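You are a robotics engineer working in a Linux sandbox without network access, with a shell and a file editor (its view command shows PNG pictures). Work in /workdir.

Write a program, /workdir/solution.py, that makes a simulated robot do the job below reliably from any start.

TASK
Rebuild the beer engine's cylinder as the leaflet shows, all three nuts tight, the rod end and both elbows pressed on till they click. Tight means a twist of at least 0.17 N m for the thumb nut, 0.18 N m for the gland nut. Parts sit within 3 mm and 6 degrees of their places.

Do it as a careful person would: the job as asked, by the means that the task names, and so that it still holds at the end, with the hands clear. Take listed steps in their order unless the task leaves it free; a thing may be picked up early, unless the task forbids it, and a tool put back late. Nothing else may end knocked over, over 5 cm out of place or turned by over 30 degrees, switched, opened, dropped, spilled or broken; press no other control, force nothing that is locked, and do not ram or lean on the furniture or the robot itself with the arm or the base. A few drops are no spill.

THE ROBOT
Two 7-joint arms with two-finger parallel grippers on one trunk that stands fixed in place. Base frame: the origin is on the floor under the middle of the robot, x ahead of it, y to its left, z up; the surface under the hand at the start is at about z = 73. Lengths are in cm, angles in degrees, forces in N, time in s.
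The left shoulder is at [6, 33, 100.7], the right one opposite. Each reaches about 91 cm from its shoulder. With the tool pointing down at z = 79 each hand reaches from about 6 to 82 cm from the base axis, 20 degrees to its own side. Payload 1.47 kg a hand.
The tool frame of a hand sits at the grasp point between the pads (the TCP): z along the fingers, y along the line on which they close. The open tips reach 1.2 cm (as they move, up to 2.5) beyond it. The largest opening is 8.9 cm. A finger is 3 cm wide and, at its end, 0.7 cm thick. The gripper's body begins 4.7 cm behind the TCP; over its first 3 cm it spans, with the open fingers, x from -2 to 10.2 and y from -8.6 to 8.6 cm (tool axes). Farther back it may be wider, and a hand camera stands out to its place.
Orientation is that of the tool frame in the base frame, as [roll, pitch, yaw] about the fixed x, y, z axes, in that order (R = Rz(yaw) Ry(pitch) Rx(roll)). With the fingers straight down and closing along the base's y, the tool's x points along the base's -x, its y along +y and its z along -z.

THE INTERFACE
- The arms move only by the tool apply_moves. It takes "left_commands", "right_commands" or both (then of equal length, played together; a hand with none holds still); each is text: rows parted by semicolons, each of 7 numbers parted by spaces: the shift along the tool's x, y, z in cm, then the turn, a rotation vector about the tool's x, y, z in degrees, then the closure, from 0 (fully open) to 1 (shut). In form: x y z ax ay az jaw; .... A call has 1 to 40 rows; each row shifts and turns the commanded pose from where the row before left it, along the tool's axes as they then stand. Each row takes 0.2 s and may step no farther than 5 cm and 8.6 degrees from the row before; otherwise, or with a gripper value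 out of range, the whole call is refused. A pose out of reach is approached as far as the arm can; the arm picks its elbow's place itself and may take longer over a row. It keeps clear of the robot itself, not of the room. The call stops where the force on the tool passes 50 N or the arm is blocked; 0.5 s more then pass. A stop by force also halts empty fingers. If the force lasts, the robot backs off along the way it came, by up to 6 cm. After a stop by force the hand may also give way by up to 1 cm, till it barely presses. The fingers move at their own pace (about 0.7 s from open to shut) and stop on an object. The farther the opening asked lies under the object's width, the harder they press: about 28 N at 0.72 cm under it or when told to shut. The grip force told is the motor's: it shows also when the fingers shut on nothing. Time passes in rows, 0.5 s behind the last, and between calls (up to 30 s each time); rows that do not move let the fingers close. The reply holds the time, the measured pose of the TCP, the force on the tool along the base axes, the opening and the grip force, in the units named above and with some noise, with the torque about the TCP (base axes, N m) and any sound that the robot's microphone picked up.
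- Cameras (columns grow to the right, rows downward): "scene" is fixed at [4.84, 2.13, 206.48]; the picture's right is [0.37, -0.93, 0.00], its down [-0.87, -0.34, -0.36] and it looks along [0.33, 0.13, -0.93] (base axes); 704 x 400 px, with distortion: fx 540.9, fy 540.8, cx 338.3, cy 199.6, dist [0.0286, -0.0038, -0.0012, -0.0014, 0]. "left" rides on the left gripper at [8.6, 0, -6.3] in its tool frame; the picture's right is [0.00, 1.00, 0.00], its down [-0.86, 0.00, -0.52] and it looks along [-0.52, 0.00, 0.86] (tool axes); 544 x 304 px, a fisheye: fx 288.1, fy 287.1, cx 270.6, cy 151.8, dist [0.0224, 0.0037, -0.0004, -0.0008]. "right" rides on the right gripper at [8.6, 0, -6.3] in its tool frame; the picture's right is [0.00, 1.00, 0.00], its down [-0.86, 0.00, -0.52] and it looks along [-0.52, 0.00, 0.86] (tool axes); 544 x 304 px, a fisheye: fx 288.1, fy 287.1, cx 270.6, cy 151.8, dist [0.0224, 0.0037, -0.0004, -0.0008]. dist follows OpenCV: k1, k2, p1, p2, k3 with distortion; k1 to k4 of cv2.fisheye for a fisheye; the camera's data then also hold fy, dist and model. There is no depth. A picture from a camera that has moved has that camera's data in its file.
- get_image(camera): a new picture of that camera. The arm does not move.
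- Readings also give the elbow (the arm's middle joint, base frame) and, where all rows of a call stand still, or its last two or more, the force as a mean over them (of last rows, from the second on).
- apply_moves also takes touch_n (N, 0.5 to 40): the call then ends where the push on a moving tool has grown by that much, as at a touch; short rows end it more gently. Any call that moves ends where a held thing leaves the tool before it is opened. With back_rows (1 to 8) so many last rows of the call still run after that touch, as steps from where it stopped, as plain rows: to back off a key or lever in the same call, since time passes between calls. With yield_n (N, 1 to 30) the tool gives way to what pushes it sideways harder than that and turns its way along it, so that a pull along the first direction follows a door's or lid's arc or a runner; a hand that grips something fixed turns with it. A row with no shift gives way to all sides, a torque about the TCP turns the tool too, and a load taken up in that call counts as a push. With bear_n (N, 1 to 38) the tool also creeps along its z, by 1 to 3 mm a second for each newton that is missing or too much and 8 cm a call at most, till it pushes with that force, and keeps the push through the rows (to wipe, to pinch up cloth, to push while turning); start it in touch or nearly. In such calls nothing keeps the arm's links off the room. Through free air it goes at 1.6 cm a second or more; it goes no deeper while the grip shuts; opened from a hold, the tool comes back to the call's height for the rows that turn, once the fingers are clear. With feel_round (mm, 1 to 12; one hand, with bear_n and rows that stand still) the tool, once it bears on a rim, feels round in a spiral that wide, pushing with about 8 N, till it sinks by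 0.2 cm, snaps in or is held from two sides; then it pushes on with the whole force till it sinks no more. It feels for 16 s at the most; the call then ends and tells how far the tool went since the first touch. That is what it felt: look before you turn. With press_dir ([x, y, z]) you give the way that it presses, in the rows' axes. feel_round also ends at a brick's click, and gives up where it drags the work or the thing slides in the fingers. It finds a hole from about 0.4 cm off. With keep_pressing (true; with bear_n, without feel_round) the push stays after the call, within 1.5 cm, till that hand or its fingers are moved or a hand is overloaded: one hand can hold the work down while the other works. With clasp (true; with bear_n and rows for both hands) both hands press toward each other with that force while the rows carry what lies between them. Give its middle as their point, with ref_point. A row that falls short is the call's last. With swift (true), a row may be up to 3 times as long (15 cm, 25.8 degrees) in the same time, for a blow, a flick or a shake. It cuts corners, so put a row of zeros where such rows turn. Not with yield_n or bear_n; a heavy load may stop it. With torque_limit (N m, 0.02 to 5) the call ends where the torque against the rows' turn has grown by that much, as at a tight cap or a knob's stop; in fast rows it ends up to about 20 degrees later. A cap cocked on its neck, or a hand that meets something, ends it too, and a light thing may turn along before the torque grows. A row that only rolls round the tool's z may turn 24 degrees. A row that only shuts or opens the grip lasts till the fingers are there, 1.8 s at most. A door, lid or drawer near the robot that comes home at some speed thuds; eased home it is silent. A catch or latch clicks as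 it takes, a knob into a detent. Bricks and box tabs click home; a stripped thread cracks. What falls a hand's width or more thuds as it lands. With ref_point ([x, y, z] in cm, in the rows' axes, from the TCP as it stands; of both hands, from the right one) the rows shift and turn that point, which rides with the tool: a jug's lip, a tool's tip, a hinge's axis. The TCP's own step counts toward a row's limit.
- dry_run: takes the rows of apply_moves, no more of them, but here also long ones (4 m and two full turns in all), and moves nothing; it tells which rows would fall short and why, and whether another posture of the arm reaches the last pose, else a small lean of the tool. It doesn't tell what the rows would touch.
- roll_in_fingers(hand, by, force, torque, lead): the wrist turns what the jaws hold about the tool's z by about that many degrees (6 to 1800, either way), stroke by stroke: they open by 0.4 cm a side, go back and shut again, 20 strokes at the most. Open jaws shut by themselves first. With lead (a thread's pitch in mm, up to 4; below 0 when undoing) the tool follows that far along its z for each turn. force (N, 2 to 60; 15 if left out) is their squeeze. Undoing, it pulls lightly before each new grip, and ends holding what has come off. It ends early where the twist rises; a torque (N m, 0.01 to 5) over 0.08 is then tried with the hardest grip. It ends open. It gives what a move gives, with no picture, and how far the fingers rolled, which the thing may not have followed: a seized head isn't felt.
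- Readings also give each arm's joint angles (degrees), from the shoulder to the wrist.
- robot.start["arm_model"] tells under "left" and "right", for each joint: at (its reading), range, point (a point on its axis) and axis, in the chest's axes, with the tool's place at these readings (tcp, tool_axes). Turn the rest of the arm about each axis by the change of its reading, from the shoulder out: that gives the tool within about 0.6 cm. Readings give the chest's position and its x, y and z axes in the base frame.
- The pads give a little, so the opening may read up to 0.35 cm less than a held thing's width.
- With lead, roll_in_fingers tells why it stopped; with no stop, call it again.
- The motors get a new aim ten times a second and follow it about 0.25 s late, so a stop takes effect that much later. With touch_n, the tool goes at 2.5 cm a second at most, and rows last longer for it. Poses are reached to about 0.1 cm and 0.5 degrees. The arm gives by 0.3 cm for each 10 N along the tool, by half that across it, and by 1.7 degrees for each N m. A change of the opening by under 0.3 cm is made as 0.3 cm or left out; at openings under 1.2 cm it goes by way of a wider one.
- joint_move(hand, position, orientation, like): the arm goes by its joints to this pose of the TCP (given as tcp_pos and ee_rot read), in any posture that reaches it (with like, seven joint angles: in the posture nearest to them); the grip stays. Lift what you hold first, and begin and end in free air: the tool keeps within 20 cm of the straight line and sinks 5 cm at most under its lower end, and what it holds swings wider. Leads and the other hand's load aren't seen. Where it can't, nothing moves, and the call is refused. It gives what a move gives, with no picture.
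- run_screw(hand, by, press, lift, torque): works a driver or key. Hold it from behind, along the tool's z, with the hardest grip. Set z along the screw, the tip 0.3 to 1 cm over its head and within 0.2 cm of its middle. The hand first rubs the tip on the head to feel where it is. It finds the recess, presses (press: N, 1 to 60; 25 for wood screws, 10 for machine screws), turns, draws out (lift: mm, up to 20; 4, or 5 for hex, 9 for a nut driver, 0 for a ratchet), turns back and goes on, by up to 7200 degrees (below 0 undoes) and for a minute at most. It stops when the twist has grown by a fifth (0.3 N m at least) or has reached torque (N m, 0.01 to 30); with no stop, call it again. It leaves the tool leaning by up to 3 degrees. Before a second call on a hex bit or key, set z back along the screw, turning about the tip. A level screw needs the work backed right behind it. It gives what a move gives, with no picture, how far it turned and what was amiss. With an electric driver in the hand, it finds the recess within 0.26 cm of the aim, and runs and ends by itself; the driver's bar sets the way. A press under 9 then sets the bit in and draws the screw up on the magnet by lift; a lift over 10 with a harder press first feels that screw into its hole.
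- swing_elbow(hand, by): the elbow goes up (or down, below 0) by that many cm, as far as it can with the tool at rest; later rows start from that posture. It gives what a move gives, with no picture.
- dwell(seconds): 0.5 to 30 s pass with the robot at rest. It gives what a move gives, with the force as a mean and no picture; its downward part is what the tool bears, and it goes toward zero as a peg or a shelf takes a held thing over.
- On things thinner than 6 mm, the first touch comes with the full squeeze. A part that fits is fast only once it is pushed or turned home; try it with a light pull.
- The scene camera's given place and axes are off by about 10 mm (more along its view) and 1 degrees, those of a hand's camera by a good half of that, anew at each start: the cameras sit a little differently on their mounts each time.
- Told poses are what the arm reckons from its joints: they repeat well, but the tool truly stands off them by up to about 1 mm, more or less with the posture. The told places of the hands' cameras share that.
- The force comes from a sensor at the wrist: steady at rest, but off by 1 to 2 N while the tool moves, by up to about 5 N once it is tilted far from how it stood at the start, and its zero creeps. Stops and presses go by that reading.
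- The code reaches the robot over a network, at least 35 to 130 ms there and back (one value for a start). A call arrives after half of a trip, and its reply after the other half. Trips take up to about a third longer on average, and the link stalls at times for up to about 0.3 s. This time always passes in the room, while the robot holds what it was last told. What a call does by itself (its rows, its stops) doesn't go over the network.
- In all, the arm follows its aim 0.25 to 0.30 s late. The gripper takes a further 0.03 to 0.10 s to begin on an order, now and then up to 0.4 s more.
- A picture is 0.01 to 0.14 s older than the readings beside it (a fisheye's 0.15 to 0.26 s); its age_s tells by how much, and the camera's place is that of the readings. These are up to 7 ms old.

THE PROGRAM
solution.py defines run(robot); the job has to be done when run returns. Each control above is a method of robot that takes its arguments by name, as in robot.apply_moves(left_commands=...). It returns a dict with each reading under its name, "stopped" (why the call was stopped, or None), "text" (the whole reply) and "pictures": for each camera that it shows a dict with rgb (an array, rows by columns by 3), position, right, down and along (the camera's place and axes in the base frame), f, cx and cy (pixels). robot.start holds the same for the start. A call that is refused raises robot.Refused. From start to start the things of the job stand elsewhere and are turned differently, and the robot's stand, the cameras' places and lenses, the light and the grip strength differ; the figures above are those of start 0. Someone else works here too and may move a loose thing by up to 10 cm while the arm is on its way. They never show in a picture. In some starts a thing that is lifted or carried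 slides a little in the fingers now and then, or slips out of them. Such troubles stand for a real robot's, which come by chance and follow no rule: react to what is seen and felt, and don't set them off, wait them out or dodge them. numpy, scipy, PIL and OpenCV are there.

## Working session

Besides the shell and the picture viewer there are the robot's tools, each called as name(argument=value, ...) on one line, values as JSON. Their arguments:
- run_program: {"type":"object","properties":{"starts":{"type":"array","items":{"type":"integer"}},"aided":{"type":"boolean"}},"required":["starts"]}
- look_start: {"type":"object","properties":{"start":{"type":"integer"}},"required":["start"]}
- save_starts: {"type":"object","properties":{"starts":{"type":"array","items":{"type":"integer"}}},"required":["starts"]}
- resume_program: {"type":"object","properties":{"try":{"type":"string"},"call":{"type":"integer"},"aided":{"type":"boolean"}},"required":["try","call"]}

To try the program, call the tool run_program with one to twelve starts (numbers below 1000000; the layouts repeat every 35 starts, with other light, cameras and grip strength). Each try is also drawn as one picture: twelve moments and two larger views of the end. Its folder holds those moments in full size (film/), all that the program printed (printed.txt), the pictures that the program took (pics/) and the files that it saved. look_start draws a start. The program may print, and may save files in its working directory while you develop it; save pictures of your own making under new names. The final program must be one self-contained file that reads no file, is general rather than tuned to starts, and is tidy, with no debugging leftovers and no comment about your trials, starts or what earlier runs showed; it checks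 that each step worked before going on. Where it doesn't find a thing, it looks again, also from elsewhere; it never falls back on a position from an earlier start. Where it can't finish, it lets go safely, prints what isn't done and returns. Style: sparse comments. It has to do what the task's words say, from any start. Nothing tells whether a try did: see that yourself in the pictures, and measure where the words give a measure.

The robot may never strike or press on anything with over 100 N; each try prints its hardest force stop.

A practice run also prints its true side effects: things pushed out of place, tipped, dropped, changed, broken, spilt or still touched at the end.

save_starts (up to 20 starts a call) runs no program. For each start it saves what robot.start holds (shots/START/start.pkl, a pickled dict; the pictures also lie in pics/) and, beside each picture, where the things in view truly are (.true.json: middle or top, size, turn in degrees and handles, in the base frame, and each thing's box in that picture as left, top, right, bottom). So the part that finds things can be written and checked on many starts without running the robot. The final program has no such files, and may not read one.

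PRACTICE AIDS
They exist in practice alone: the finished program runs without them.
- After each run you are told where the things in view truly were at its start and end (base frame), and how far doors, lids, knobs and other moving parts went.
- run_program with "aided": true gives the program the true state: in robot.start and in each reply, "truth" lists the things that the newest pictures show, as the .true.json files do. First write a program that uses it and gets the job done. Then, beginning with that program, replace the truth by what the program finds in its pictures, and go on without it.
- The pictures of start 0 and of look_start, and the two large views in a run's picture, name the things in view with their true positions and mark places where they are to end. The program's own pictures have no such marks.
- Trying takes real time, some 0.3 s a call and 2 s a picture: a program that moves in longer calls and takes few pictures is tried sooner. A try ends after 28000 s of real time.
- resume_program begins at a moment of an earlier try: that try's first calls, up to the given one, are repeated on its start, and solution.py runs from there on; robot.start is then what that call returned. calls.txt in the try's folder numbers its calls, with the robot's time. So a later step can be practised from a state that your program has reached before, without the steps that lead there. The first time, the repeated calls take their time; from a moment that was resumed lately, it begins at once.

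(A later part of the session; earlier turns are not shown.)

```bash
cd /workdir && cat src/h_grips.py src/i_plan.py
```

```text
# ---------------------------------------------------------------- ways to hold the parts

class Grip:
    """The tool's pose in a part's frame: the pads close on point, with pad = (x, distance from the tips) on it."""

    def __init__(self, width, point, yaw=0.0, pitch=0.0, pad=(0.0, 0.0), cost=0.0, play=1.1):
        R = (tool_pose((0, 0, 0), yaw) @ spin(y=pitch))[:3, :3]
        self.pose = frame(point - R @ (pad[0], 0, tip_reach(width) - pad[1]), R)
        self.width, self.gap, self.slack = width, width + play, max(width + 0.6, 1.25)
        self.pitch, self.cost, self.grounded = pitch, cost, False

    def low(self, pose):
        """The height of the fingers' lowest corner when the part has this pose."""
        T = pose @ self.pose
        return carry(T, (0, 0, tip_reach(self.width)))[2] - 1.5 * abs(T[2, 0])


def tip_grip(width, low, pitch, yaw=0.0, cost=0.0):
    """A grip of something low, with the fingers' lowest corner at that height."""
    corner = -np.clip(pitch / 15, -1, 1) * (0.9 if abs(pitch) < 55 else 0.6)
    point = (low + (1.5 - abs(corner)) * math.sin(math.radians(abs(pitch)))) * UP
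    return Grip(width, point, yaw, pitch, (corner, 0), cost + abs(pitch) / 45 + 0.15 * (pitch < 0))


def wall_grip(side, pitch):
    """A pinch of a barrel seal's wall, one finger inside it; pitched, only the pads' corners reach down."""
    if pitch == 0:
        return Grip(0.95, np.array([0, 2.46 * side, 0.15]))
    return Grip(0.56, np.array([0, 2.66 * side, 0.12]), 0, pitch, (-1.45, 0), pitch / 45, 1.2)


def lying_grips(part, pose, cramped=False):
    """Grips across and along a part that rests in this pose; cramped adds narrow, shallow and off-centre ones."""
    balls, found, pose = skin(part.solids, 0.15), [], part.variants(pose)[0]
    lying = abs(pose[2, 2]) < 0.6
    for yaw in (0, 180, 90, 270) if lying or not part.round else (0,):
        level = spin(z=-yaw - heading(pose[:3, 2 * lying])) @ frame(R=pose[:3, :3])
        P, r = carry(level, balls[:, :3]), balls[:, 3]
        sides = [side * P[:, 1] + r for side in (1, -1)]
        faces = [P[reach > reach.max() - 0.06] for reach in sides]
        touch = np.mean([face.mean(0) for face in faces], 0)
        long = max(min(np.ptp(face[:, 0]) for face in faces) / 2 - 0.45, 0)
        width, ground = sides[0].max() + sides[1].max(), (P[:, 2] - r).min()
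        slides = (0.9 + long) * np.array([0, 0.5, -0.5, 1, -1])
        ways = [(0.12, 0, 1.1)] + [(lift, slide, 0.55) for lift in (0.12, 0.4, 0.64) for slide in slides if cramped]
        for pitch, (lift, slide, play) in product(LEANS, ways) if width < 7 else ():
            slope, sense, height = math.tan(math.radians(abs(pitch))), np.sign(pitch), touch[2] - ground - lift
            aside = min(1.5, height * (1 / slope - slope) / 2)
            if slide:
                aside = np.clip(aside + slide, 0.3 - height * slope - long, min(2.6, (height - 0.25) / slope) + long)
            corner = np.array([touch[0] + sense * aside, (sides[0].max() - sides[1].max()) / 2, ground + lift])
            cost = abs(pitch) / 90 + 0.5 * (yaw % 180 > 0) + 1.5 * (lift - 0.12) + abs(slide) / (2 + 2 * long) + 1.1 - play
            grip = Grip(width, corner, 0, pitch, (-1.5 * sense, 0), cost, play)
            bite = min(np.minimum(1.5 - abs(Q[:, 0]), tip_reach(width) - Q[:, 2]).max()
                       for Q in (carry(inv(grip.pose), face) for face in faces))
            grip.pose, grip.cost = inv(level) @ grip.pose, cost + 3 * max(0.4 - bite, 0)
            grip.pitch = between(grip.pose[:3, 2], -UP)
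            own = part.balls(inv(grip.pose))
            if bite > 0.2 and height > 0.1 and (body_depth(own[:, :3], width) - own[:, 3]).min() > 0.1:
                found.append(grip)
    return found


def elbow_grips():
    """Lying, an elbow is held between spout and back, clear of its stem; standing, by the sides of its body."""
    found = []
    for side in (1, -1):
        up = turn((0, 0, 80 * side))[:, 0]
        for pitch in (55, 62, 70, 78, -25, -32, -40, -48):
            corner = 0.755 * side * np.cross(UP, up) - 0.7 * up + (0.72 + 3 * math.sin(math.radians(abs(pitch)))) * UP
            found.append(Grip(3.29, corner, heading(up) + 180 * (pitch < 0), pitch, (1.5 * np.sign(pitch), 0),
                              0.3 * (pitch < 0) + max(pitch - 62, 0) / 30))
            found[-1].grounded = True
        for pitch in (63, 70):
            found.append(tip_grip(3.29, 1.25, pitch, 101 * side, 1.0))
            found[-1].pose[:3, 3] += turn((0, 0, 11 * side)) @ (-0.755, 0, 0)
    standing = (0, 10, -10, 20, -20, 30, -30, -34, -38, -42, 40, 50, 60, 66, 72)
    return found + [tip_grip(1.78, 1.3, pitch, yaw) for yaw in (0, 180) for pitch in standing]


def rod_end_grips(part):
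    lying = [grip for grip in lying_grips(part, rests(part)[0]) if grip.width < 2 and grip.pitch < 90]
    for grip in lying:
        grip.cost = abs(grip.pitch - 50) / 60
    return lying + [tip_grip(1.88, 0.25, pitch) for pitch in PITCHES]


PITCHES = (0, 10, -10, 20, -20, 30, 40, 50)
LEANS = (1, 12, -12, 25, -25, 35, -35, -41, 45, 50, 55, 63)
WAISTS = {"inlet valve": (1.42, 1.8), "piston flap": (3.38, 0.12), "thumb nut": (2.43, 0.6),
          "rod seal": (1.76, 0.4), "gland nut": (3.36, 0.8)}
SQUEEZES = {"piston flap": 0.4, "rod seal": 0.45}


def grips(part):
    name = part.name
    if name in WAISTS:
        return [tip_grip(*WAISTS[name], pitch) for pitch in PITCHES]
    if name == "barrel seal":
        return [wall_grip(side, pitch) for side in (1, -1) for pitch in (0, 30, 40, 50, 58)]
    if name == "barrel":
        return [Grip(5.38, 9.7 * UP, 0, p, (0, 1.3), abs(p) / 60, 1.6) for p in PITCHES + (-30, -40)]
    if name == "piston":
        return [Grip(1.0, z * UP, 0, p, (0, 2), abs(p) / 60 + (z - 16.8) / 2, 2.5)
                for z in (16.8, 19) for p in PITCHES + (-30, -40, 65)]
    if name == "top end":
        return [tip_grip(2.56, 2.6 - min(abs(pitch), 20) / 40, pitch, yaw, 0.4 * abs(math.sin(math.radians(yaw))))
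                for yaw in range(0, 360, 30) for pitch in (0, 15, 30, 45)]
    return rod_end_grips(part) if name == "rod end" else elbow_grips()


class Seat:
    """Where a part goes, in the bottom end's frame.

    catches: heights above the seat at which the part meets an edge that it has to pass.
    release, rise: the heights above the seat at which it is let go and from which it is lowered.
    host: the thing that takes it, if not the bottom end. force: how hard it may be pushed past the last edge.
    aside: how far the topmost edge stands off the seat's axis. rolls: the turns that the part has to make there.
    """

    def __init__(self, poses, catches=(), release=0.0, rise=None, host=None, force=0, aside=None, rolls=(0,), allows=None):
        self.poses, self.catches, self.release, self.host, self.force = poses, catches, release, host, force
        self.aside, self.rolls, self.allows = aside, rolls, allows or (lambda grip: True)
        self.worth = np.zeros(len(poses))
        self.rise = rise or max([release, *catches]) + 0.7
        self.inside = release + 0.3 if release > 5 else max(min(catches, default=9) - 0.25, min(release + 0.2, 0.4))


class Move:
    """A hand, a grip, the tool's pose for taking a part, and the part's pose on its seat."""

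    def __init__(self, score, hand, grip, take, seat, end):
        self.score, self.hand, self.grip, self.take, self.seat, self.end = score, hand, grip, take, seat, end


# ---------------------------------------------------------------- choosing hand, grip and way

BARRED = -99.0
DROPS = {"thumb nut": (0, 0.6), "gland nut": (0, 0.6), "rod seal": (0.6, 1.3), "inlet valve": (0.3,)}


def alike(poses, T):
    return (abs(poses - T)[..., :3, :] @ (1, 1, 1, 0.15)).sum(-1) < 1.2


class Planner(Cell):
    def rate(self, hand, ways, opening, balls):
        """Scores ways (lists of tool poses) by the arm's ease and by the room round the hand."""
        ways = np.array(ways)
        scores = np.full(len(ways), BARRED)
        tips = ways[..., 2, 3] + ways[..., 2, 2] * tip_reach(opening)
        lowest = (tips - 1.5 * abs(ways[..., 2, 0]) - opening / 2 * abs(ways[..., 2, 1])).min(1)
        near = balls[(np.linalg.norm(balls[:, :2] - ways[0, 0, :2, 3], axis=1) < 28) | (balls[:, 2] > BENCH + 8)]
        near = np.vstack([near, hand.other.column()])
        fair = (lowest > BENCH - 0.1) & (ways[:, 0, 2, 2] < 0.1)
        for T in hand.missed:
            fair &= ~alike(ways, T).any(1)
        tried = np.flatnonzero(fair)
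        tried = tried[hand.clearance(ways[tried, 0], opening, near) > 0.08]
        if not len(tried):
            return scores
        q, short = hand.chain.solve(ways[tried].reshape(-1, 4, 4))
        eases = hand.chain.ease(q, short).reshape(len(tried), -1).min(1)
        for i, ease, postures in zip(tried, eases, q.reshape(len(tried), -1, 7)):
            if ease > 0 and np.ptp(postures[:, 6]) < 200:
                room = hand.clearance(ways[i], opening, near, postures).min()
                if room > 0.08:
                    scores[i] = min(ease, 1) + 1.2 * min(room, 0.8) + 0.1 * min(room, 2) - abs(postures[0, 6]) / 1000
        return scores - 2 * hand.glare

    def approaches(self, hand, part, tools, opening):
        """Scores tool poses at a part; one that has been tried in vain counts for less."""
        ways = [[T, T @ shift(z=-2), T @ shift(z=-4.5), T @ shift(z=-HOVER), above(T, 3)] for T in tools]
        scores = self.rate(hand, ways, opening, self.balls([part]))
        return scores - 0.6 * sum(alike(np.array(tools), T) for T in part.tries)

    def takes(self, hand, part, grip, poses):
        """For each pose of the part, the score of taking it with this grip and the tool's best pose."""
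        tools = np.array([part.variants(pose) for pose in poses]) @ grip.pose
        scores = self.approaches(hand, part, tools.reshape(-1, 4, 4), grip.gap).reshape(len(poses), -1)
        return scores.max(1), tools[np.arange(len(poses)), scores.argmax(1)]

    def seats(self, hand, part, grip, seat):
        """The score of seating the part with this grip, and the best of the seat's poses."""
        if not seat.allows(grip):
            return BARRED, None
        options = [(T, worth) for pose, worth in zip(seat.poses, seat.worth) if worth > BARRED / 2
                   for T in part.variants(pose)]
        heights = np.linspace(seat.release, seat.rise + 1, 2 + int((seat.rise - seat.release) / 2.5))
        ways = []
        for T, _ in options:
            T = hand.base @ T
            way = [above(T @ spin(z=roll) @ grip.pose, seat.release) for roll in seat.rolls]
            ways.append(way + [above(T @ grip.pose, z) for z in heights] + [way[0] @ shift(z=-HOVER)])
        scores = self.rate(hand, ways, grip.slack, self.balls([part])) + [worth for _, worth in options]
        return scores.max(), options[scores.argmax()][0]

    def choose(self, part, seat, more=()):
        """The best single move that brings the part to the seat."""
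        best = None
        for grip in sorted([*grips(part), *more], key=lambda g: g.cost):
            if best is not None and best.score > 4.3 + seat.worth.max() - grip.cost:
                break
            for hand in self.workers if seat.allows(grip) else ():
                taking, take = self.takes(hand, part, grip, [part.pose])
                if taking[0] > BARRED / 2:
                    seating, end = self.seats(hand, part, grip, seat)
                    score = taking[0] + seating - grip.cost
                    if score > (BARRED / 2 if best is None else best.score):
                        best = Move(score, hand, grip, take[0], seat, end)
        return best

    def ends(self, part, seat, among=None):
        """The hands and grips that can seat the part, with their scores."""
        found = [(hand, grip, self.seats(hand, part, grip, seat)[0] - grip.cost)
                 for grip in (grips(part) if among is None else among) for hand in self.workers]
        return [f for f in found if f[2] > BARRED / 2]

    def stopover(self, part, seat, ends):
        """The seat, with each of its poses worth what the best move onward from it scores."""
        seat.worth = np.full(len(seat.poses), BARRED)
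        for hand, grip, score in ends:
            seat.worth = np.maximum(seat.worth, self.takes(hand, part, grip, [hand.base @ T for T in seat.poses])[0] + score)
        return seat if seat.worth.max() > BARRED / 2 else None

    def holes(self, part):
        """The holes of the wooden block in which a part with a stem can stand to be gripped anew."""
        block = inv(self.base.pose) @ self.block.pose
        if part.name == "inlet valve":
            return Seat([block @ shift(z=BLOCK_TOP - 1.35)], release=1.9, host=self.block)
        poses = [block @ shift(0, y, BLOCK_TOP - STEM) @ spin(z=yaw)
                 for y in ((0,) if part.name == "inlet elbow" else (-6, 6)) for yaw in range(0, 360, 15)]
        return Seat(poses, [STEM], release=0.6, host=self.block)

    def from_edge(self, P):
        """How far inside the bench's edge the points lie."""
        depth = cv2.distanceTransform(np.pad(self.top, 1), cv2.DIST_L2, 3) * self.plan.cell
        cells = ((P - self.plan.P[0, 0]) @ self.plan.origin[:3, :3]) / self.plan.cell + 1
        return sample(depth, cells[:, None, 1::-1])[:, 0]

    def free_spots(self, part, count=4):
        """Empty places on the bench, in the bottom end's frame, that the arms reach with ease."""
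        P = self.plan.P[::10, ::10].reshape(-1, 3) * (1, 1, 0)
        inside, balls = self.from_edge(P), self.balls([part])[::3]
        room = cdist(P[:, :2], balls[:, :2]).min(1) - np.hypot(*part.skin[:, :2].T).max()
        far = np.array([np.linalg.norm(P[:, :2] - h.chain.shoulder[:2], axis=1) for h in self.workers])
        local = carry(inv(self.base.pose), P)
        score = np.minimum(room, 10) + np.minimum(inside, 10) / 2 - abs(far - 50).min(0) / 3 - np.maximum(far - 66, 0).max(0) / 2
        if part.pose is not None:
            score -= np.linalg.norm(P[:, :2] - part.centre[:2], axis=1) / 10
        score[(room < 3.5) | (inside < 3 + np.hypot(*part.skin[:, :2].T).max()) | (local[:, 0] > 12)] = BARRED
        spots = []
        while len(spots) < count and score.max() > BARRED:
            spots.append(shift(*local[score.argmax(), :2]))
            score[np.linalg.norm(P - P[score.argmax()], axis=1) < 12] = BARRED
        return spots

    @staticmethod
    def bench_seat(poses, drop):
        def allows(grip):
            return any((T @ grip.pose)[2, 2] < -0.3 and grip.low(T) + drop > 0 for T in (poses[0], poses[-1]))

        return Seat(poses, release=drop, allows=allows)

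    def stands(self, part, ends):
        """Places where a part can be put down the usual way up so that one of the ends can go on."""
        fallen = abs(part.tilt - between(rests(part)[0][:3, 2], UP)) > 25
        seats = (self.bench_seat([spot @ T for T in rests(part, 30)], drop) for spot in self.free_spots(part)
                 for drop in (DROPS.get(part.name, (0,)) if fallen else (0,)))
        if fallen and part.name == "inlet valve":
            seats = [self.holes(part)]
        return filter(None, (self.stopover(part, seat, ends) for seat in seats))

    def other_grips(self, part):
        """The grips of a lying part that a hand can apply where it lies."""
        return [grip for grip in (lying_grips(part, part.pose, True) if part.tilt > 20 else ())
                if any(self.takes(hand, part, grip, [part.pose])[0][0] > BARRED / 2 for hand in self.workers)]

    def first_move(self, part, seats):
        more = self.other_grips(part)
        return next(filter(None, (self.choose(part, seat, more) for seat in seats)), None)

    def move_aside(self, part, ends):
        return self.first_move(part, self.stands(part, ends))

    def move_out(self, part):
        """A move that takes a part to an open place just as it lies."""
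        balls = part.balls()
        rest = frame(-np.r_[part.centre[:2], (balls[:, 2] - balls[:, 3]).min()]) @ part.pose
        spots = [spot for spot in self.free_spots(part) if apart(self.base.pose @ spot, frame(part.centre)) > 6]
        return self.first_move(part, (self.bench_seat([spot @ spin(z=yaw) @ rest for yaw in range(0, 360, 30)], 0.1) for spot in spots))

    def move_halfway(self, part, ends):
        """A move that lays a fallen part on its side so that the next one can stand it up."""
        for tilt in (tilt for tilt in TUMBLES.get(part.name, ()) if 20 < tilt < 160):
            more, others = self.other_grips(part), self.balls([part])[::3, :3]
            sides = [T for T in rests(part, 30, True) if abs(between(T[:3, 2], UP) - tilt) < 1]
            ways, onward = sorted(lying_grips(part, sides[0], True), key=lambda g: (g.low(np.eye(4)) < -0.45, g.cost)), []
            for seat in islice(self.stands(part, ends), 2):
                onward += self.ends(part, seat, [g for g in ways if g.pitch < 80 and seat.allows(g)][:20])
            for spot in self.free_spots(part):
                poses = [spot @ T for T in sides if cdist(part.balls(self.base.pose @ spot @ T)[::3, :3], others).min() > 2]
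                side = poses and self.stopover(part, self.bench_seat(poses, DROPS.get(part.name, (0,))[-1]), onward)
                move = side and self.choose(part, side, more)
                if move:
                    return move
        return None

    def next_move(self, part, seat):
        """The move to the seat, or else to a place from which the seat can be reached."""
        if part.name.endswith("elbow") and part.pose[2, 2] < 0.9:
            seat = self.stopover(part, self.holes(part), self.ends(part, seat))
        if part.tilt > 120:
            part.flip()
        move = seat and self.choose(part, seat)
        if move or not seat:
            return move
        ends = self.ends(part, seat)
        move = self.move_aside(part, ends)
        if not move and 60 < part.tilt < 120 and part.flip():
            move = self.move_aside(part, ends)
        return move or self.move_halfway(part, ends) or self.move_out(part)

    def in_the_way(self, part):
        """Whether the part lies on a flat one, or could hardly be taken once the cylinder stands."""
        for flat in self.parts:
            if flat is not part and flat.name in ("barrel seal", "piston flap") and part.centre[2] > flat.centre[2]:
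                if cdist(part.balls()[:, :2], flat.pose[None, :2, 3]).min() < flat.solids[0].outline[0, 1] - 0.1:
                    return True
        if part.name in ("inlet valve", "barrel", "piston"):
            return False
        self.tower.pose = self.base.pose
        more = lying_grips(part, part.pose) if abs(part.pose[2, 2]) < 0.6 else []
        handy = any(self.takes(hand, part, grip, [part.pose])[0][0] > 0.9 for grip in grips(part) + more for hand in self.workers)
        self.tower.pose = None
        return not handy
```

```bash
cd /workdir && cat src/f_find.py
```

```text
# ---------------------------------------------------------------- finding things

def tones(shot):
    """Red over green, blue over green and brightness, as logarithms and relative to the bench."""
    if not hasattr(shot, "tones"):
        L = np.log(shot.smooth + 12)
        u, v, g = L[..., 0] - L[..., 1], L[..., 2] - L[..., 1], L[..., 1]
        bench = (u < 0.04) & (u > -0.3) & (v < -0.17) & (v > -0.55) & (g > 3.8)
        if bench.sum() < 500:
            bench = np.ones_like(bench)
        for _ in range(2):
            middle = [np.median(a[bench]) for a in (u, v, g)]
            bench = (abs(u - middle[0]) < 0.08) & (abs(v - middle[1]) < 0.12) & (g > 3.8) | (bench & (bench.sum() < 500))
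        shot.tones = np.dstack([u - middle[0], v - middle[1], g - middle[2]]).astype(np.float32)
    return shot.tones


def glassy(shot):
    """The picture with its faint bluish tinges brought out."""
    u, v, g = np.moveaxis(tones(shot), -1, 0)
    image = np.dstack([500 * v, 300 * (v - u), 220 * g])
    return np.maximum(image + 100 - cv2.GaussianBlur(image, (0, 0), 8), 0)


def foreign(t):
    """Near 1 where the tones are not the bench's, lit or shaded."""
    u, v, g = np.moveaxis(t, -1, 0)
    shade = ramp(-g, 0.1, 1.0)
    return np.max([ramp(u - 0.1 * shade, 0.05, 0.13), ramp(v - 0.1 * shade, 0.09, 0.2), ramp(-v, 0.2, 0.35)], axis=0)


def tint(t, colour):
    """Near 1 where the tones are those of the colour."""
    u, v, g = np.moveaxis(t, -1, 0)
    plain = ramp(u + v, 0.08, 0.2) * ramp(-abs(u - 0.1), -0.2, -0.12) * ramp(-v, -0.45, -0.33)
    return {
        "purple": lambda: ramp(u, 0.08, 0.25) * ramp(v, 0.22, 0.42),
        "blue": lambda: ramp(v - u, 0.2, 0.6) * ramp(-u, -0.08, 0.03),
        "red": lambda: ramp(u, 0.2, 0.55) * ramp(v + 0.18 * u, -0.08, 0.04) * ramp(-v, -0.35, -0.2),
        "orange": lambda: ramp(u, 0.12, 0.3) * ramp(-v - 0.1 * u, -0.14, 0.08) * ramp(u + v, -0.1, 0.05),
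        "yellow": lambda: ramp(-v, 0.1, 0.35) * ramp(-v - u, -0.05, 0.1),
        "brass": lambda: np.maximum(tint(t, "yellow"), 0.8 * tint(t, "white")),
        "white": lambda: plain * ramp(g, -0.45, -0.05),
        "black": lambda: plain * ramp(-g, 0, 0.4),
        "steel": lambda: plain,
        "glass": lambda: ramp(v - u, 0, 0.1) * ramp(-v, -0.35, -0.2) * ramp(-g, -0.15, 0.05),
        "bench": lambda: ramp(-u, -0.1, -0.05) * ramp(-abs(v), -0.2, -0.1) * ramp(g, -1.6, -1.2),
    }[colour]()


LOOKS = {
    "top end": ("white", 1.3), "piston": ("white", 2.2), "inlet elbow": ("blue", 0.9), "outlet elbow": ("red", 0.9),
    "rod seal": ("purple", 0.8), "piston flap": ("orange", 0.7), "barrel seal": ("black", 0.5),
    "thumb nut": ("black", 1.3), "gland nut": ("brass", 1.8), "inlet valve": ("yellow", 1.7),
    "rod end": ("steel", 0.9), "barrel": ("glass", 4),
}


class Plan:
    """A level grid of places, in the axes of the given frame."""

    def __init__(self, origin, xs, ys, cell):
        self.origin, self.cell = origin, cell
        X, Y = np.meshgrid(np.arange(*xs, cell), np.arange(*ys, cell), indexing="ij")
        self.P = carry(origin, np.stack([X, Y, 0 * X], -1))

    def view(self, shot, image, height):
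        uv = shot.pixel(self.P + height * UP)
        return sample(image, uv), shot.sees(uv).astype(np.float32)

    def blend(self, shots, colour, height, farthest=70):
        """How much of the colour the shots agree on at that height, and where they see anything."""
        total, weights = 0, 0
        for s in shots:
            values, seen = self.view(s, colour(tones(s)) if callable(colour) else tint(tones(s), colour), height)
            far = np.linalg.norm(self.P - s.place()[:3, 3], axis=-1)
            weight = seen * (far < farthest) * (30 / np.maximum(far, 25) / (1 + 3 * s.glare ** 2)) ** 3
            total, weights = total + values * weight, weights + weight
        return (total / (weights + 1e-6)).astype(np.float32), (weights > 0).astype(np.float32)

    def drape(self, things):
        """Lifts the places onto the level faces of the things."""
        self.P[..., 2] = BENCH
        for thing in things:
            P = carry(inv(thing.pose), self.P)
            for box in (s for s in thing.solids if isinstance(s, Box)):
                over = ((P[..., :2] > box.low[:2]) & (P[..., :2] < box.high[:2])).all(-1)
                self.P[over, 2] = np.maximum(self.P[over, 2], thing.pose[2, 3] + box.high[2])

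    def patch(self, reach):
        ticks = np.arange(-int(reach / self.cell), int(reach / self.cell) + 1) * self.cell
        return np.meshgrid(ticks, ticks, indexing="ij")


def mean_under(values, seen, mask):
    mask = (mask / mask.sum()).astype(np.float32)
    cover = cv2.filter2D(seen, -1, mask, borderType=cv2.BORDER_CONSTANT)
    return cv2.filter2D(values * seen, -1, mask, borderType=cv2.BORDER_CONSTANT) / np.maximum(cover, 1e-3), cover


def peaks(score, count, spacing):
    score, found = score.copy(), []
    for _ in range(count):
        i, j = np.unravel_index(score.argmax(), score.shape)
        found.append((float(score[i, j]), i, j))
        score[max(i - spacing, 0):i + spacing + 1, max(j - spacing, 0):j + spacing + 1] = -9
    return found


def level_fit(shots, solids, pose, spread=(2, 2, 0.05, 5), reaches=(5, 4, 3, 2, 2, 1.5), **how):
    """Fits place and yaw of a body that keeps its tilt."""
    def posed(x):
        return nudged(pose, np.r_[x[:3], 0, 0, x[3]])

    sights = [Sight(s, solids, lambda x, back=inv(s.place()): back @ posed(x), **how) for s in shots]
    fit = Fit(sights, np.zeros(4), spread, reaches)
    fit.pose = posed(fit.x)
    return fit


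def spot_bottom_end(shots):
    """Rough pose of the bottom end: its plate and the wooden block before it stand out from the bench."""
    plan = Plan(shift(z=BENCH), (10, 110), (-90, 90), 0.6)
    views = [plan.view(s, foreign(tones(s)), 1.5) for s in shots]
    seen = sum(w for _, w in views)
    values = sum(v * w for v, w in views) / np.maximum(seen, 1)
    seen = np.minimum(seen, 1)
    X, Y = plan.patch(28)
    guesses = []
    for yaw in range(-90, 91, 6):
        x, y, _ = np.moveaxis(carry(spin(z=-yaw), np.stack([X, Y, 0 * X], -1)), -1, 0)
        plate = np.maximum(abs(x + 1.2) - 7.5, abs(y) - 7.9)
        block = np.maximum(abs(x + 20) - 2.25, abs(y) - 8)
        terms = [(1, plate < -0.6), (-1, (plate > 1.2) & (plate < 3.5)), (0.6, block < -0.4), (-0.6, (block > 1) & (block < 3))]
        score = 0
        for weight, mask in terms:
            mean, cover = mean_under(values, seen, mask)
            score = score + weight * (0.5 + (mean - 0.5) * ramp(cover, 0.1, 0.6))
        top, i, j = peaks(score, 1, 1)[0]
        guesses.append((top, frame(plan.P[i, j]) @ spin(z=yaw)))
    guesses.sort(key=lambda g: -g[0])
    fits = [level_fit([s], BOTTOM_END, pose, (2, 2, 0.5, 5), (9, 8, 7, 6, 5, 4, 3, 2, 2, 1.5))
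            for _, pose in guesses[:3] for s in shots]
    return max(fits, key=lambda f: f.share * min(f.count, 300))


def spot_leaflet(shots, base):
    """The leaflet is the wide white sheet that stands behind the bottom end."""
    plan = Plan(base, (0, 55), (-60, 50), 0.6)
    values, seen = plan.blend(shots, "white", 0.3, 90)
    X, Y = plan.patch(30)
    guesses = []
    for yaw in range(-30, 31, 3):
        x, y, _ = np.moveaxis(carry(spin(z=-yaw), np.stack([X, Y, 0 * X], -1)), -1, 0)
        sheet = (x > 0.3) & (x < 3) & (abs(y) < 21)
        before = (x > -3) & (x < -0.6) & (abs(y) < 21)
        beside = (abs(x) < 2.5) & (abs(y) > 23.5) & (abs(y) < 28)
        white, cover = mean_under(values, seen, sheet)
        score = white * cover - mean_under(values, seen, before)[0] - 0.5 * mean_under(values, seen, beside)[0]
        top, i, j = peaks(score, 1, 1)[0]
        guesses.append((top, frame(plan.P[i, j], base[:3, :3]) @ spin(z=yaw) @ spin(y=LEAFLET_LEAN)))
    return level_fit(shots, LEAFLET, max(guesses, key=lambda g: g[0])[1], (2, 2, 0.05, 3), (14, 10, 8, 6, 4, 3, 2))


TUMBLES = {"inlet valve": (65, 110.5, 180), "barrel": (90,), "piston": (94.7,), "thumb nut": (90, 180),
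           "rod seal": (90,), "gland nut": (90, 180), "rod end": (0,), "inlet elbow": (-90,), "outlet elbow": (-90,)}


def rests(thing, step=15, tumbled=False):
    """The ways in which a part lies on the bench as a rule, or after a fall."""
    if tumbled:
        turns = [spin(y=tilt) @ spin(z=180) for tilt in TUMBLES.get(thing.name, ())]
    elif thing.name.endswith("elbow"):
        turns = [spin(y=90) @ spin(z=side * 102) for side in (1, -1)]
    elif thing.name == "rod end":
        turns = [spin(y=97) @ spin(z=180)]
    else:
        turns = [np.eye(4)]
    poses = []
    for T in turns:
        balls, middle = thing.balls(T), carry(T, thing.core.mean(0) if tumbled else thing.middle)
        T = shift(-middle[0], -middle[1], -(balls[:, 2] - balls[:, 3]).min()) @ T
        poses += [spin(z=yaw) @ T for yaw in range(0, 360, 360 if thing.round and abs(T[2, 2]) > 0.9 else step)]
    return poses


def free_fit(shots, thing, pose, spread=(0.3, 0.1, 3, 10), reaches=(4, 3, 2, 2, 1.5), screens=()):
    """Fits a part's pose; spread is that of its place, height, tilt and heading."""
    middle = carry(pose, thing.middle)

    def posed(x):
        return frame(middle + x[:3], turn(x[3:])) @ frame(-middle) @ pose

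    sights = [thing.sight(s, lambda x, back=inv(s.place()): back @ posed(x), screens) for s in shots]
    place, height, tilt, head = spread
    upright = thing.round and abs(pose[2, 2]) > 0.9
    fit = Fit(sights, np.zeros(6), (place, place, height, tilt, tilt, 0 if upright else head), reaches)
    fit.pose = posed(fit.x)
    return fit


def best_views(shots, P, count):
    """The nearest shots that show the points."""
    shots = [s for s in shots if s.sees(s.pixel(P)).mean() > 0.85]
    return sorted(shots, key=lambda s: norm(s.place()[:3, 3] - P.mean(0)) * (1 + s.glare ** 2))[:count]


def colour_match(shots, thing, pose):
    P = carry(pose, thing.core)
    shares = []
    for s in shots:
        uv = s.pixel(P)
        uv = uv[s.sees(uv)]
        if len(uv):
            shares.append(tint(sample(tones(s), uv[:, None]), LOOKS[thing.name][0]).mean())
    return float(np.mean(shares)) if shares else 0.0


def judged_fit(shots, thing, pose, spread, **how):
    fit = free_fit(shots, thing, pose, spread, **how)
    fit.merit = fit.share * math.sqrt(0.1 + colour_match(shots, thing, fit.pose))
    return fit


def spout_ways(shots, part, pose):
    """Turns of an elbow about its stem, round the one in which its spout covers the most of its colour."""
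    yaws = np.arange(-180, 180, 2)
    spout = np.array([(-x, y, 2.5) for x in (1.2, 1.5, 1.8, 2.1) for y in (-0.35, -0.18, 0, 0.18, 0.35)])
    P = np.vstack([carry(spin(z=yaw), spout) for yaw in yaws])
    score = -abs(yaws) / 900 - (carry(pose, P)[:, 2].reshape(len(yaws), -1).mean(1) < BENCH + 0.2)
    for s in shots:
        uv, eye = s.pixel(carry(pose, P)), carry(inv(pose), s.place()[:3, 3])
        free = s.sees(uv) & ~hidden(part.solids[:1], P, eye) & ~hidden(part.solids[:1], P, 2 * P - eye)
        colour = tint(sample(tones(s), uv[:, None])[:, 0], LOOKS[part.name][0])
        score = score + np.where(free, colour, 0.4).reshape(len(yaws), -1).mean(1) / len(shots)
    return [pose @ spin(z=yaws[score.argmax()] + more) for more in (0, -8, 8, -16, 16, -24, 24)]


def resting_fit(shots, thing, pose, screens, **how):
    """Fits a loose part; a pose in which it rests on the bench is preferred to one in which it leans on something."""
    def gaps(T):
        P, r = np.hsplit(thing.balls(T), [3])
        beside = [(depth_in(solids, carry(inv(at), P)) - r[:, 0]).min() for solids, at in screens]
        return (P[:, 2:] - r).min() - BENCH, min(beside, default=9)

    def tried(T, spread, doubt):
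        fit = judged_fit(shots, thing, T, spread, screens=screens, **how)
        under, beside = gaps(fit.pose)
        fit.worth = fit.merit - doubt + 2 * min(under + 0.1, 0) + 0.8 * np.clip(beside + 0.15, -0.15, 0)
        fit.pose = above(fit.pose, max(-under, 0))
        return fit

    pose, upright = thing.variants(pose)[0], abs(pose[2, 2]) > 0.9
    fits = [tried(pose, (0.4, 0.1, 4, 6), 0.07)]
    for T in spout_ways(shots, thing, fits[0].pose)[:5] if thing.name.endswith("elbow") else ():
        rolled = between(T[:3, 0], fits[0].pose[:3, 0]) > 15 and tried(T, (0.4, 0.1, 6, 6), 0.07)
        if rolled and rolled.worth > fits[0].worth + 0.03:
            fits, pose = [rolled], rolled.pose
    centre = carry(pose, thing.middle)
    for rest in rests(thing, 360) + rests(thing, 360, True):
        up, rise = pose[:3, :3] @ rest[2, :3], BENCH + carry(rest, thing.middle)[2] - centre[2]
        if between(up, UP) < 14 and rise > -0.35:
            level = frame(centre + rise * UP, swing(up, UP)) @ frame(-centre) @ pose
            fits.append(tried(level, (0.4, 0.03, 0.2 if upright else 1, 5), 0))
    for way in range(0, 360, 60) if gaps(fits[0].pose)[1] < 0.3 and not upright and thing.middle[2] < 2 else ():
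        T = frame(centre, turn(turn((0, 0, way))[:, 0] * 14)) @ frame(-centre) @ fits[0].pose
        T = above(T, -min(gaps(T)[0], 0.3))
        T = next((above(T, z) for z in np.arange(0, 0.9, 0.1) if gaps(above(T, z))[1] > -0.1), T)
        fits.append(tried(T, (0.4, 0.05, 4, 6), 0.07))
    return max(fits, key=lambda f: f.worth)


def tumbled_fit(shots, thing, pose):
    """Tries a small part in every attitude near its place, for one that leans on something or has fallen over."""
    chance = np.random.default_rng(1)
    maps = [np.maximum(tint(tones(s), LOOKS[thing.name][0]), 0.6 * s.blind).astype(np.float32) for s in shots]
    middle = thing.core.mean(0)
    skin = thing.skin[::1 + len(thing.skin) // 70, :3] - middle
    R = Rotation.random(1500, random_state=1).as_matrix()
    p = carry(pose, middle) + chance.normal(0, 0.15, (1500, 3))
    for spread in (14, 9, 5, 0):
        P = p[:, None] + 0.94 * skin @ R.transpose(0, 2, 1)
        score = np.mean([sample(m, s.pixel(P)).mean(1) for s, m in zip(shots, maps)], 0)
        order = np.argsort(0.2 * np.maximum(BENCH - P[..., 2].min(1), 0) - score)
        keep = []
        for k in order[:400]:
            axes = [2] if thing.round else [0, 2]
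            if len(keep) < 30 and all(abs(R[k][:, axes] - R[n][:, axes]).max() > 0.3 for n in keep):
                keep.append(k)
        best = [frame(p[k], R[k]) @ frame(-middle) for k in keep[:6]]
        wobble = chance.normal(0, 1, (len(keep), 30, 6)) * spread * (np.arange(30) > 0)[:, None]
        R = Rotation.from_rotvec(wobble[..., :3].reshape(-1, 3), degrees=True).as_matrix() @ np.repeat(R[keep], 30, 0)
        p = np.repeat(p[keep], 30, 0) + 0.015 * wobble[..., 3:].reshape(-1, 3)
    return max((judged_fit(shots, thing, T, (0.3, 0.3, 12, 12)) for T in best), key=lambda f: f.merit)


def glass_map(shots, plan):
    """High where the barrel stands: it tinges what lies behind it blue, and its upper rim most of all."""
    def ridges(t):
        blue = np.ascontiguousarray(t[..., 1])
        return ramp(cv2.morphologyEx(blue, cv2.MORPH_TOPHAT, np.ones((11, 11), np.uint8)), 0.015, 0.08)

    r = np.hypot(*plan.patch(4.5))
    terms = [(2, ridges, 11.3, (r > 2.1) & (r < 2.65), (r > 2.9) & (r < 3.6))]
    terms += [(1, lambda t: tint(t, "glass"), height, r < 2.4, (r > 3.3) & (r < 4.4)) for height in (1.5, 6)]
    score = 0
    for weight, response, height, inside, around in terms:
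        values, seen = plan.blend(shots, response, height)
        mean, cover = mean_under(values, seen, inside)
        score = score + weight * (mean - mean_under(values, seen, around)[0]) * (cover > 0.6)
    return score / 3


def screens_at(place, things):
    """Those of the things that may hide what lies at the place."""
    return [(t.solids, t.pose) for t in things if t.pose is not None and t.name not in ("barrel", "leaflet")
            and norm((t.centre - place)[:2]) < 12]


def overlap(thing, pose, others):
    """How much of the part would lie inside the others."""
    P = carry(pose, thing.core)
    inside = np.zeros(len(P), bool)
    for other in others:
        if other.pose is not None and norm(other.centre - P.mean(0)) < 22:
            inside |= depth_in(other.solids, carry(inv(other.pose), P)) < 0.25
    return inside.mean()


def likeness(shots, plan, thing, poses, tumbled):
    """For each of the rests, how well the part's colour fills its outline at each place of the plan."""
    colour, height = LOOKS[thing.name]
    if colour == "glass" and not tumbled:
        return [glass_map(shots, plan)]
    colour, blends, scores = "steel" if tumbled and thing.name == "piston" else colour, {}, []
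    X, Y = plan.patch(max(4.5, np.hypot(*thing.balls(poses[0])[:, :2].T).max() + 1.5))
    for T in poses:
        if tumbled:
            height = round(carry(T, thing.core)[:, 2].mean() + 0.2, 1)
        if height not in blends:
            blends[height] = plan.blend(shots, colour, height)
        levels = np.arange(0.3, 2 * height, 0.5) if tumbled else [height - 0.15]
        depth = np.min([depth_in(thing.solids, carry(inv(T), np.stack([X, Y, 0 * X + z], -1))) for z in levels], 0)
        inside, cover = mean_under(*blends[height], depth < 0)
        around, _ = mean_under(*blends[height], (depth > 0.35) & (depth < 1.0))
        scores.append((inside - around) * (cover > 0.6))
    return scores


def sighting(shots, plan, allowed, thing, others, tumbled=False):
    """The best fit of a part anywhere on the plan: first by its colour and outline, then by its edges."""
    small = thing.skin[:, 2].max() < 4
    poses = rests(thing, 15 if small or not tumbled else 5, tumbled)
    if not poses:
        return None
    scores, fits, spots = np.array(likeness(shots, plan, thing, poses, tumbled)) * allowed, [], []
    spread = (0.4, 0.25, 7, 12) if small else (0.5, 0.03, 0.3, 6)
    for top, i, j in peaks(scores.max(0), 25, int(1.5 / plan.cell)):
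        if top < 0.06 or len(spots) > 4 or (spots and top < 0.55 * spots[0]):
            break
        i0, j0 = max(i - 3, 0), max(j - 3, 0)
        near = scores[:, i0:i + 4, j0:j + 4]
        for rank, k in enumerate(np.argsort(-near.max((1, 2)))[:12 if tumbled else 4]):
            di, dj = np.unravel_index(near[k].argmax(), near[k].shape)
            pose = frame(plan.P[i0 + di, j0 + dj], plan.origin[:3, :3]) @ poses[k]
            views = best_views(shots, carry(pose, thing.core) * (1, 1, 0) + (plan.P[i, j, 2] + LOOKS[thing.name][1]) * UP, 5)
            if not views or overlap(thing, pose, others) > 0.45:
                break
            fit = judged_fit(views, thing, pose, spread, reaches=(5, 4, 3, 2, 2, 1.5))
            if overlap(thing, fit.pose, others) < 0.45:
                fits.append((fit, views))
                spots += [top] * (rank == 0)
        if fits and max(f.share for f, _ in fits) > 0.72:
            break
    if not fits:
        return None
    fit, views = max(fits, key=lambda f: f[0].merit)
    if (small or thing.name == "top end") and fit.share < 0.62:
        other = tumbled_fit(views, thing, fit.pose)
        fit = other if other.merit > fit.merit + 0.04 else fit
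    fit.pose = resting_fit(views, thing, fit.pose, screens_at(carry(fit.pose, thing.middle), others)).pose
    return fit


def bench_top(shots, plan):
    """Which places of the plan lie on the bench."""
    values, seen = plan.blend(shots, "bench", 0, 90)
    green = cv2.morphologyEx((values > 0.6).astype(np.uint8), cv2.MORPH_OPEN, np.ones((15, 15), np.uint8))
    _, labels, stats, _ = cv2.connectedComponentsWithStats(green)
    hull = cv2.convexHull(cv2.findNonZero((labels == 1 + stats[1:, cv2.CC_STAT_AREA].argmax()).astype(np.uint8)))
    return cv2.fillConvexPoly(np.zeros_like(green), hull, 1)
```

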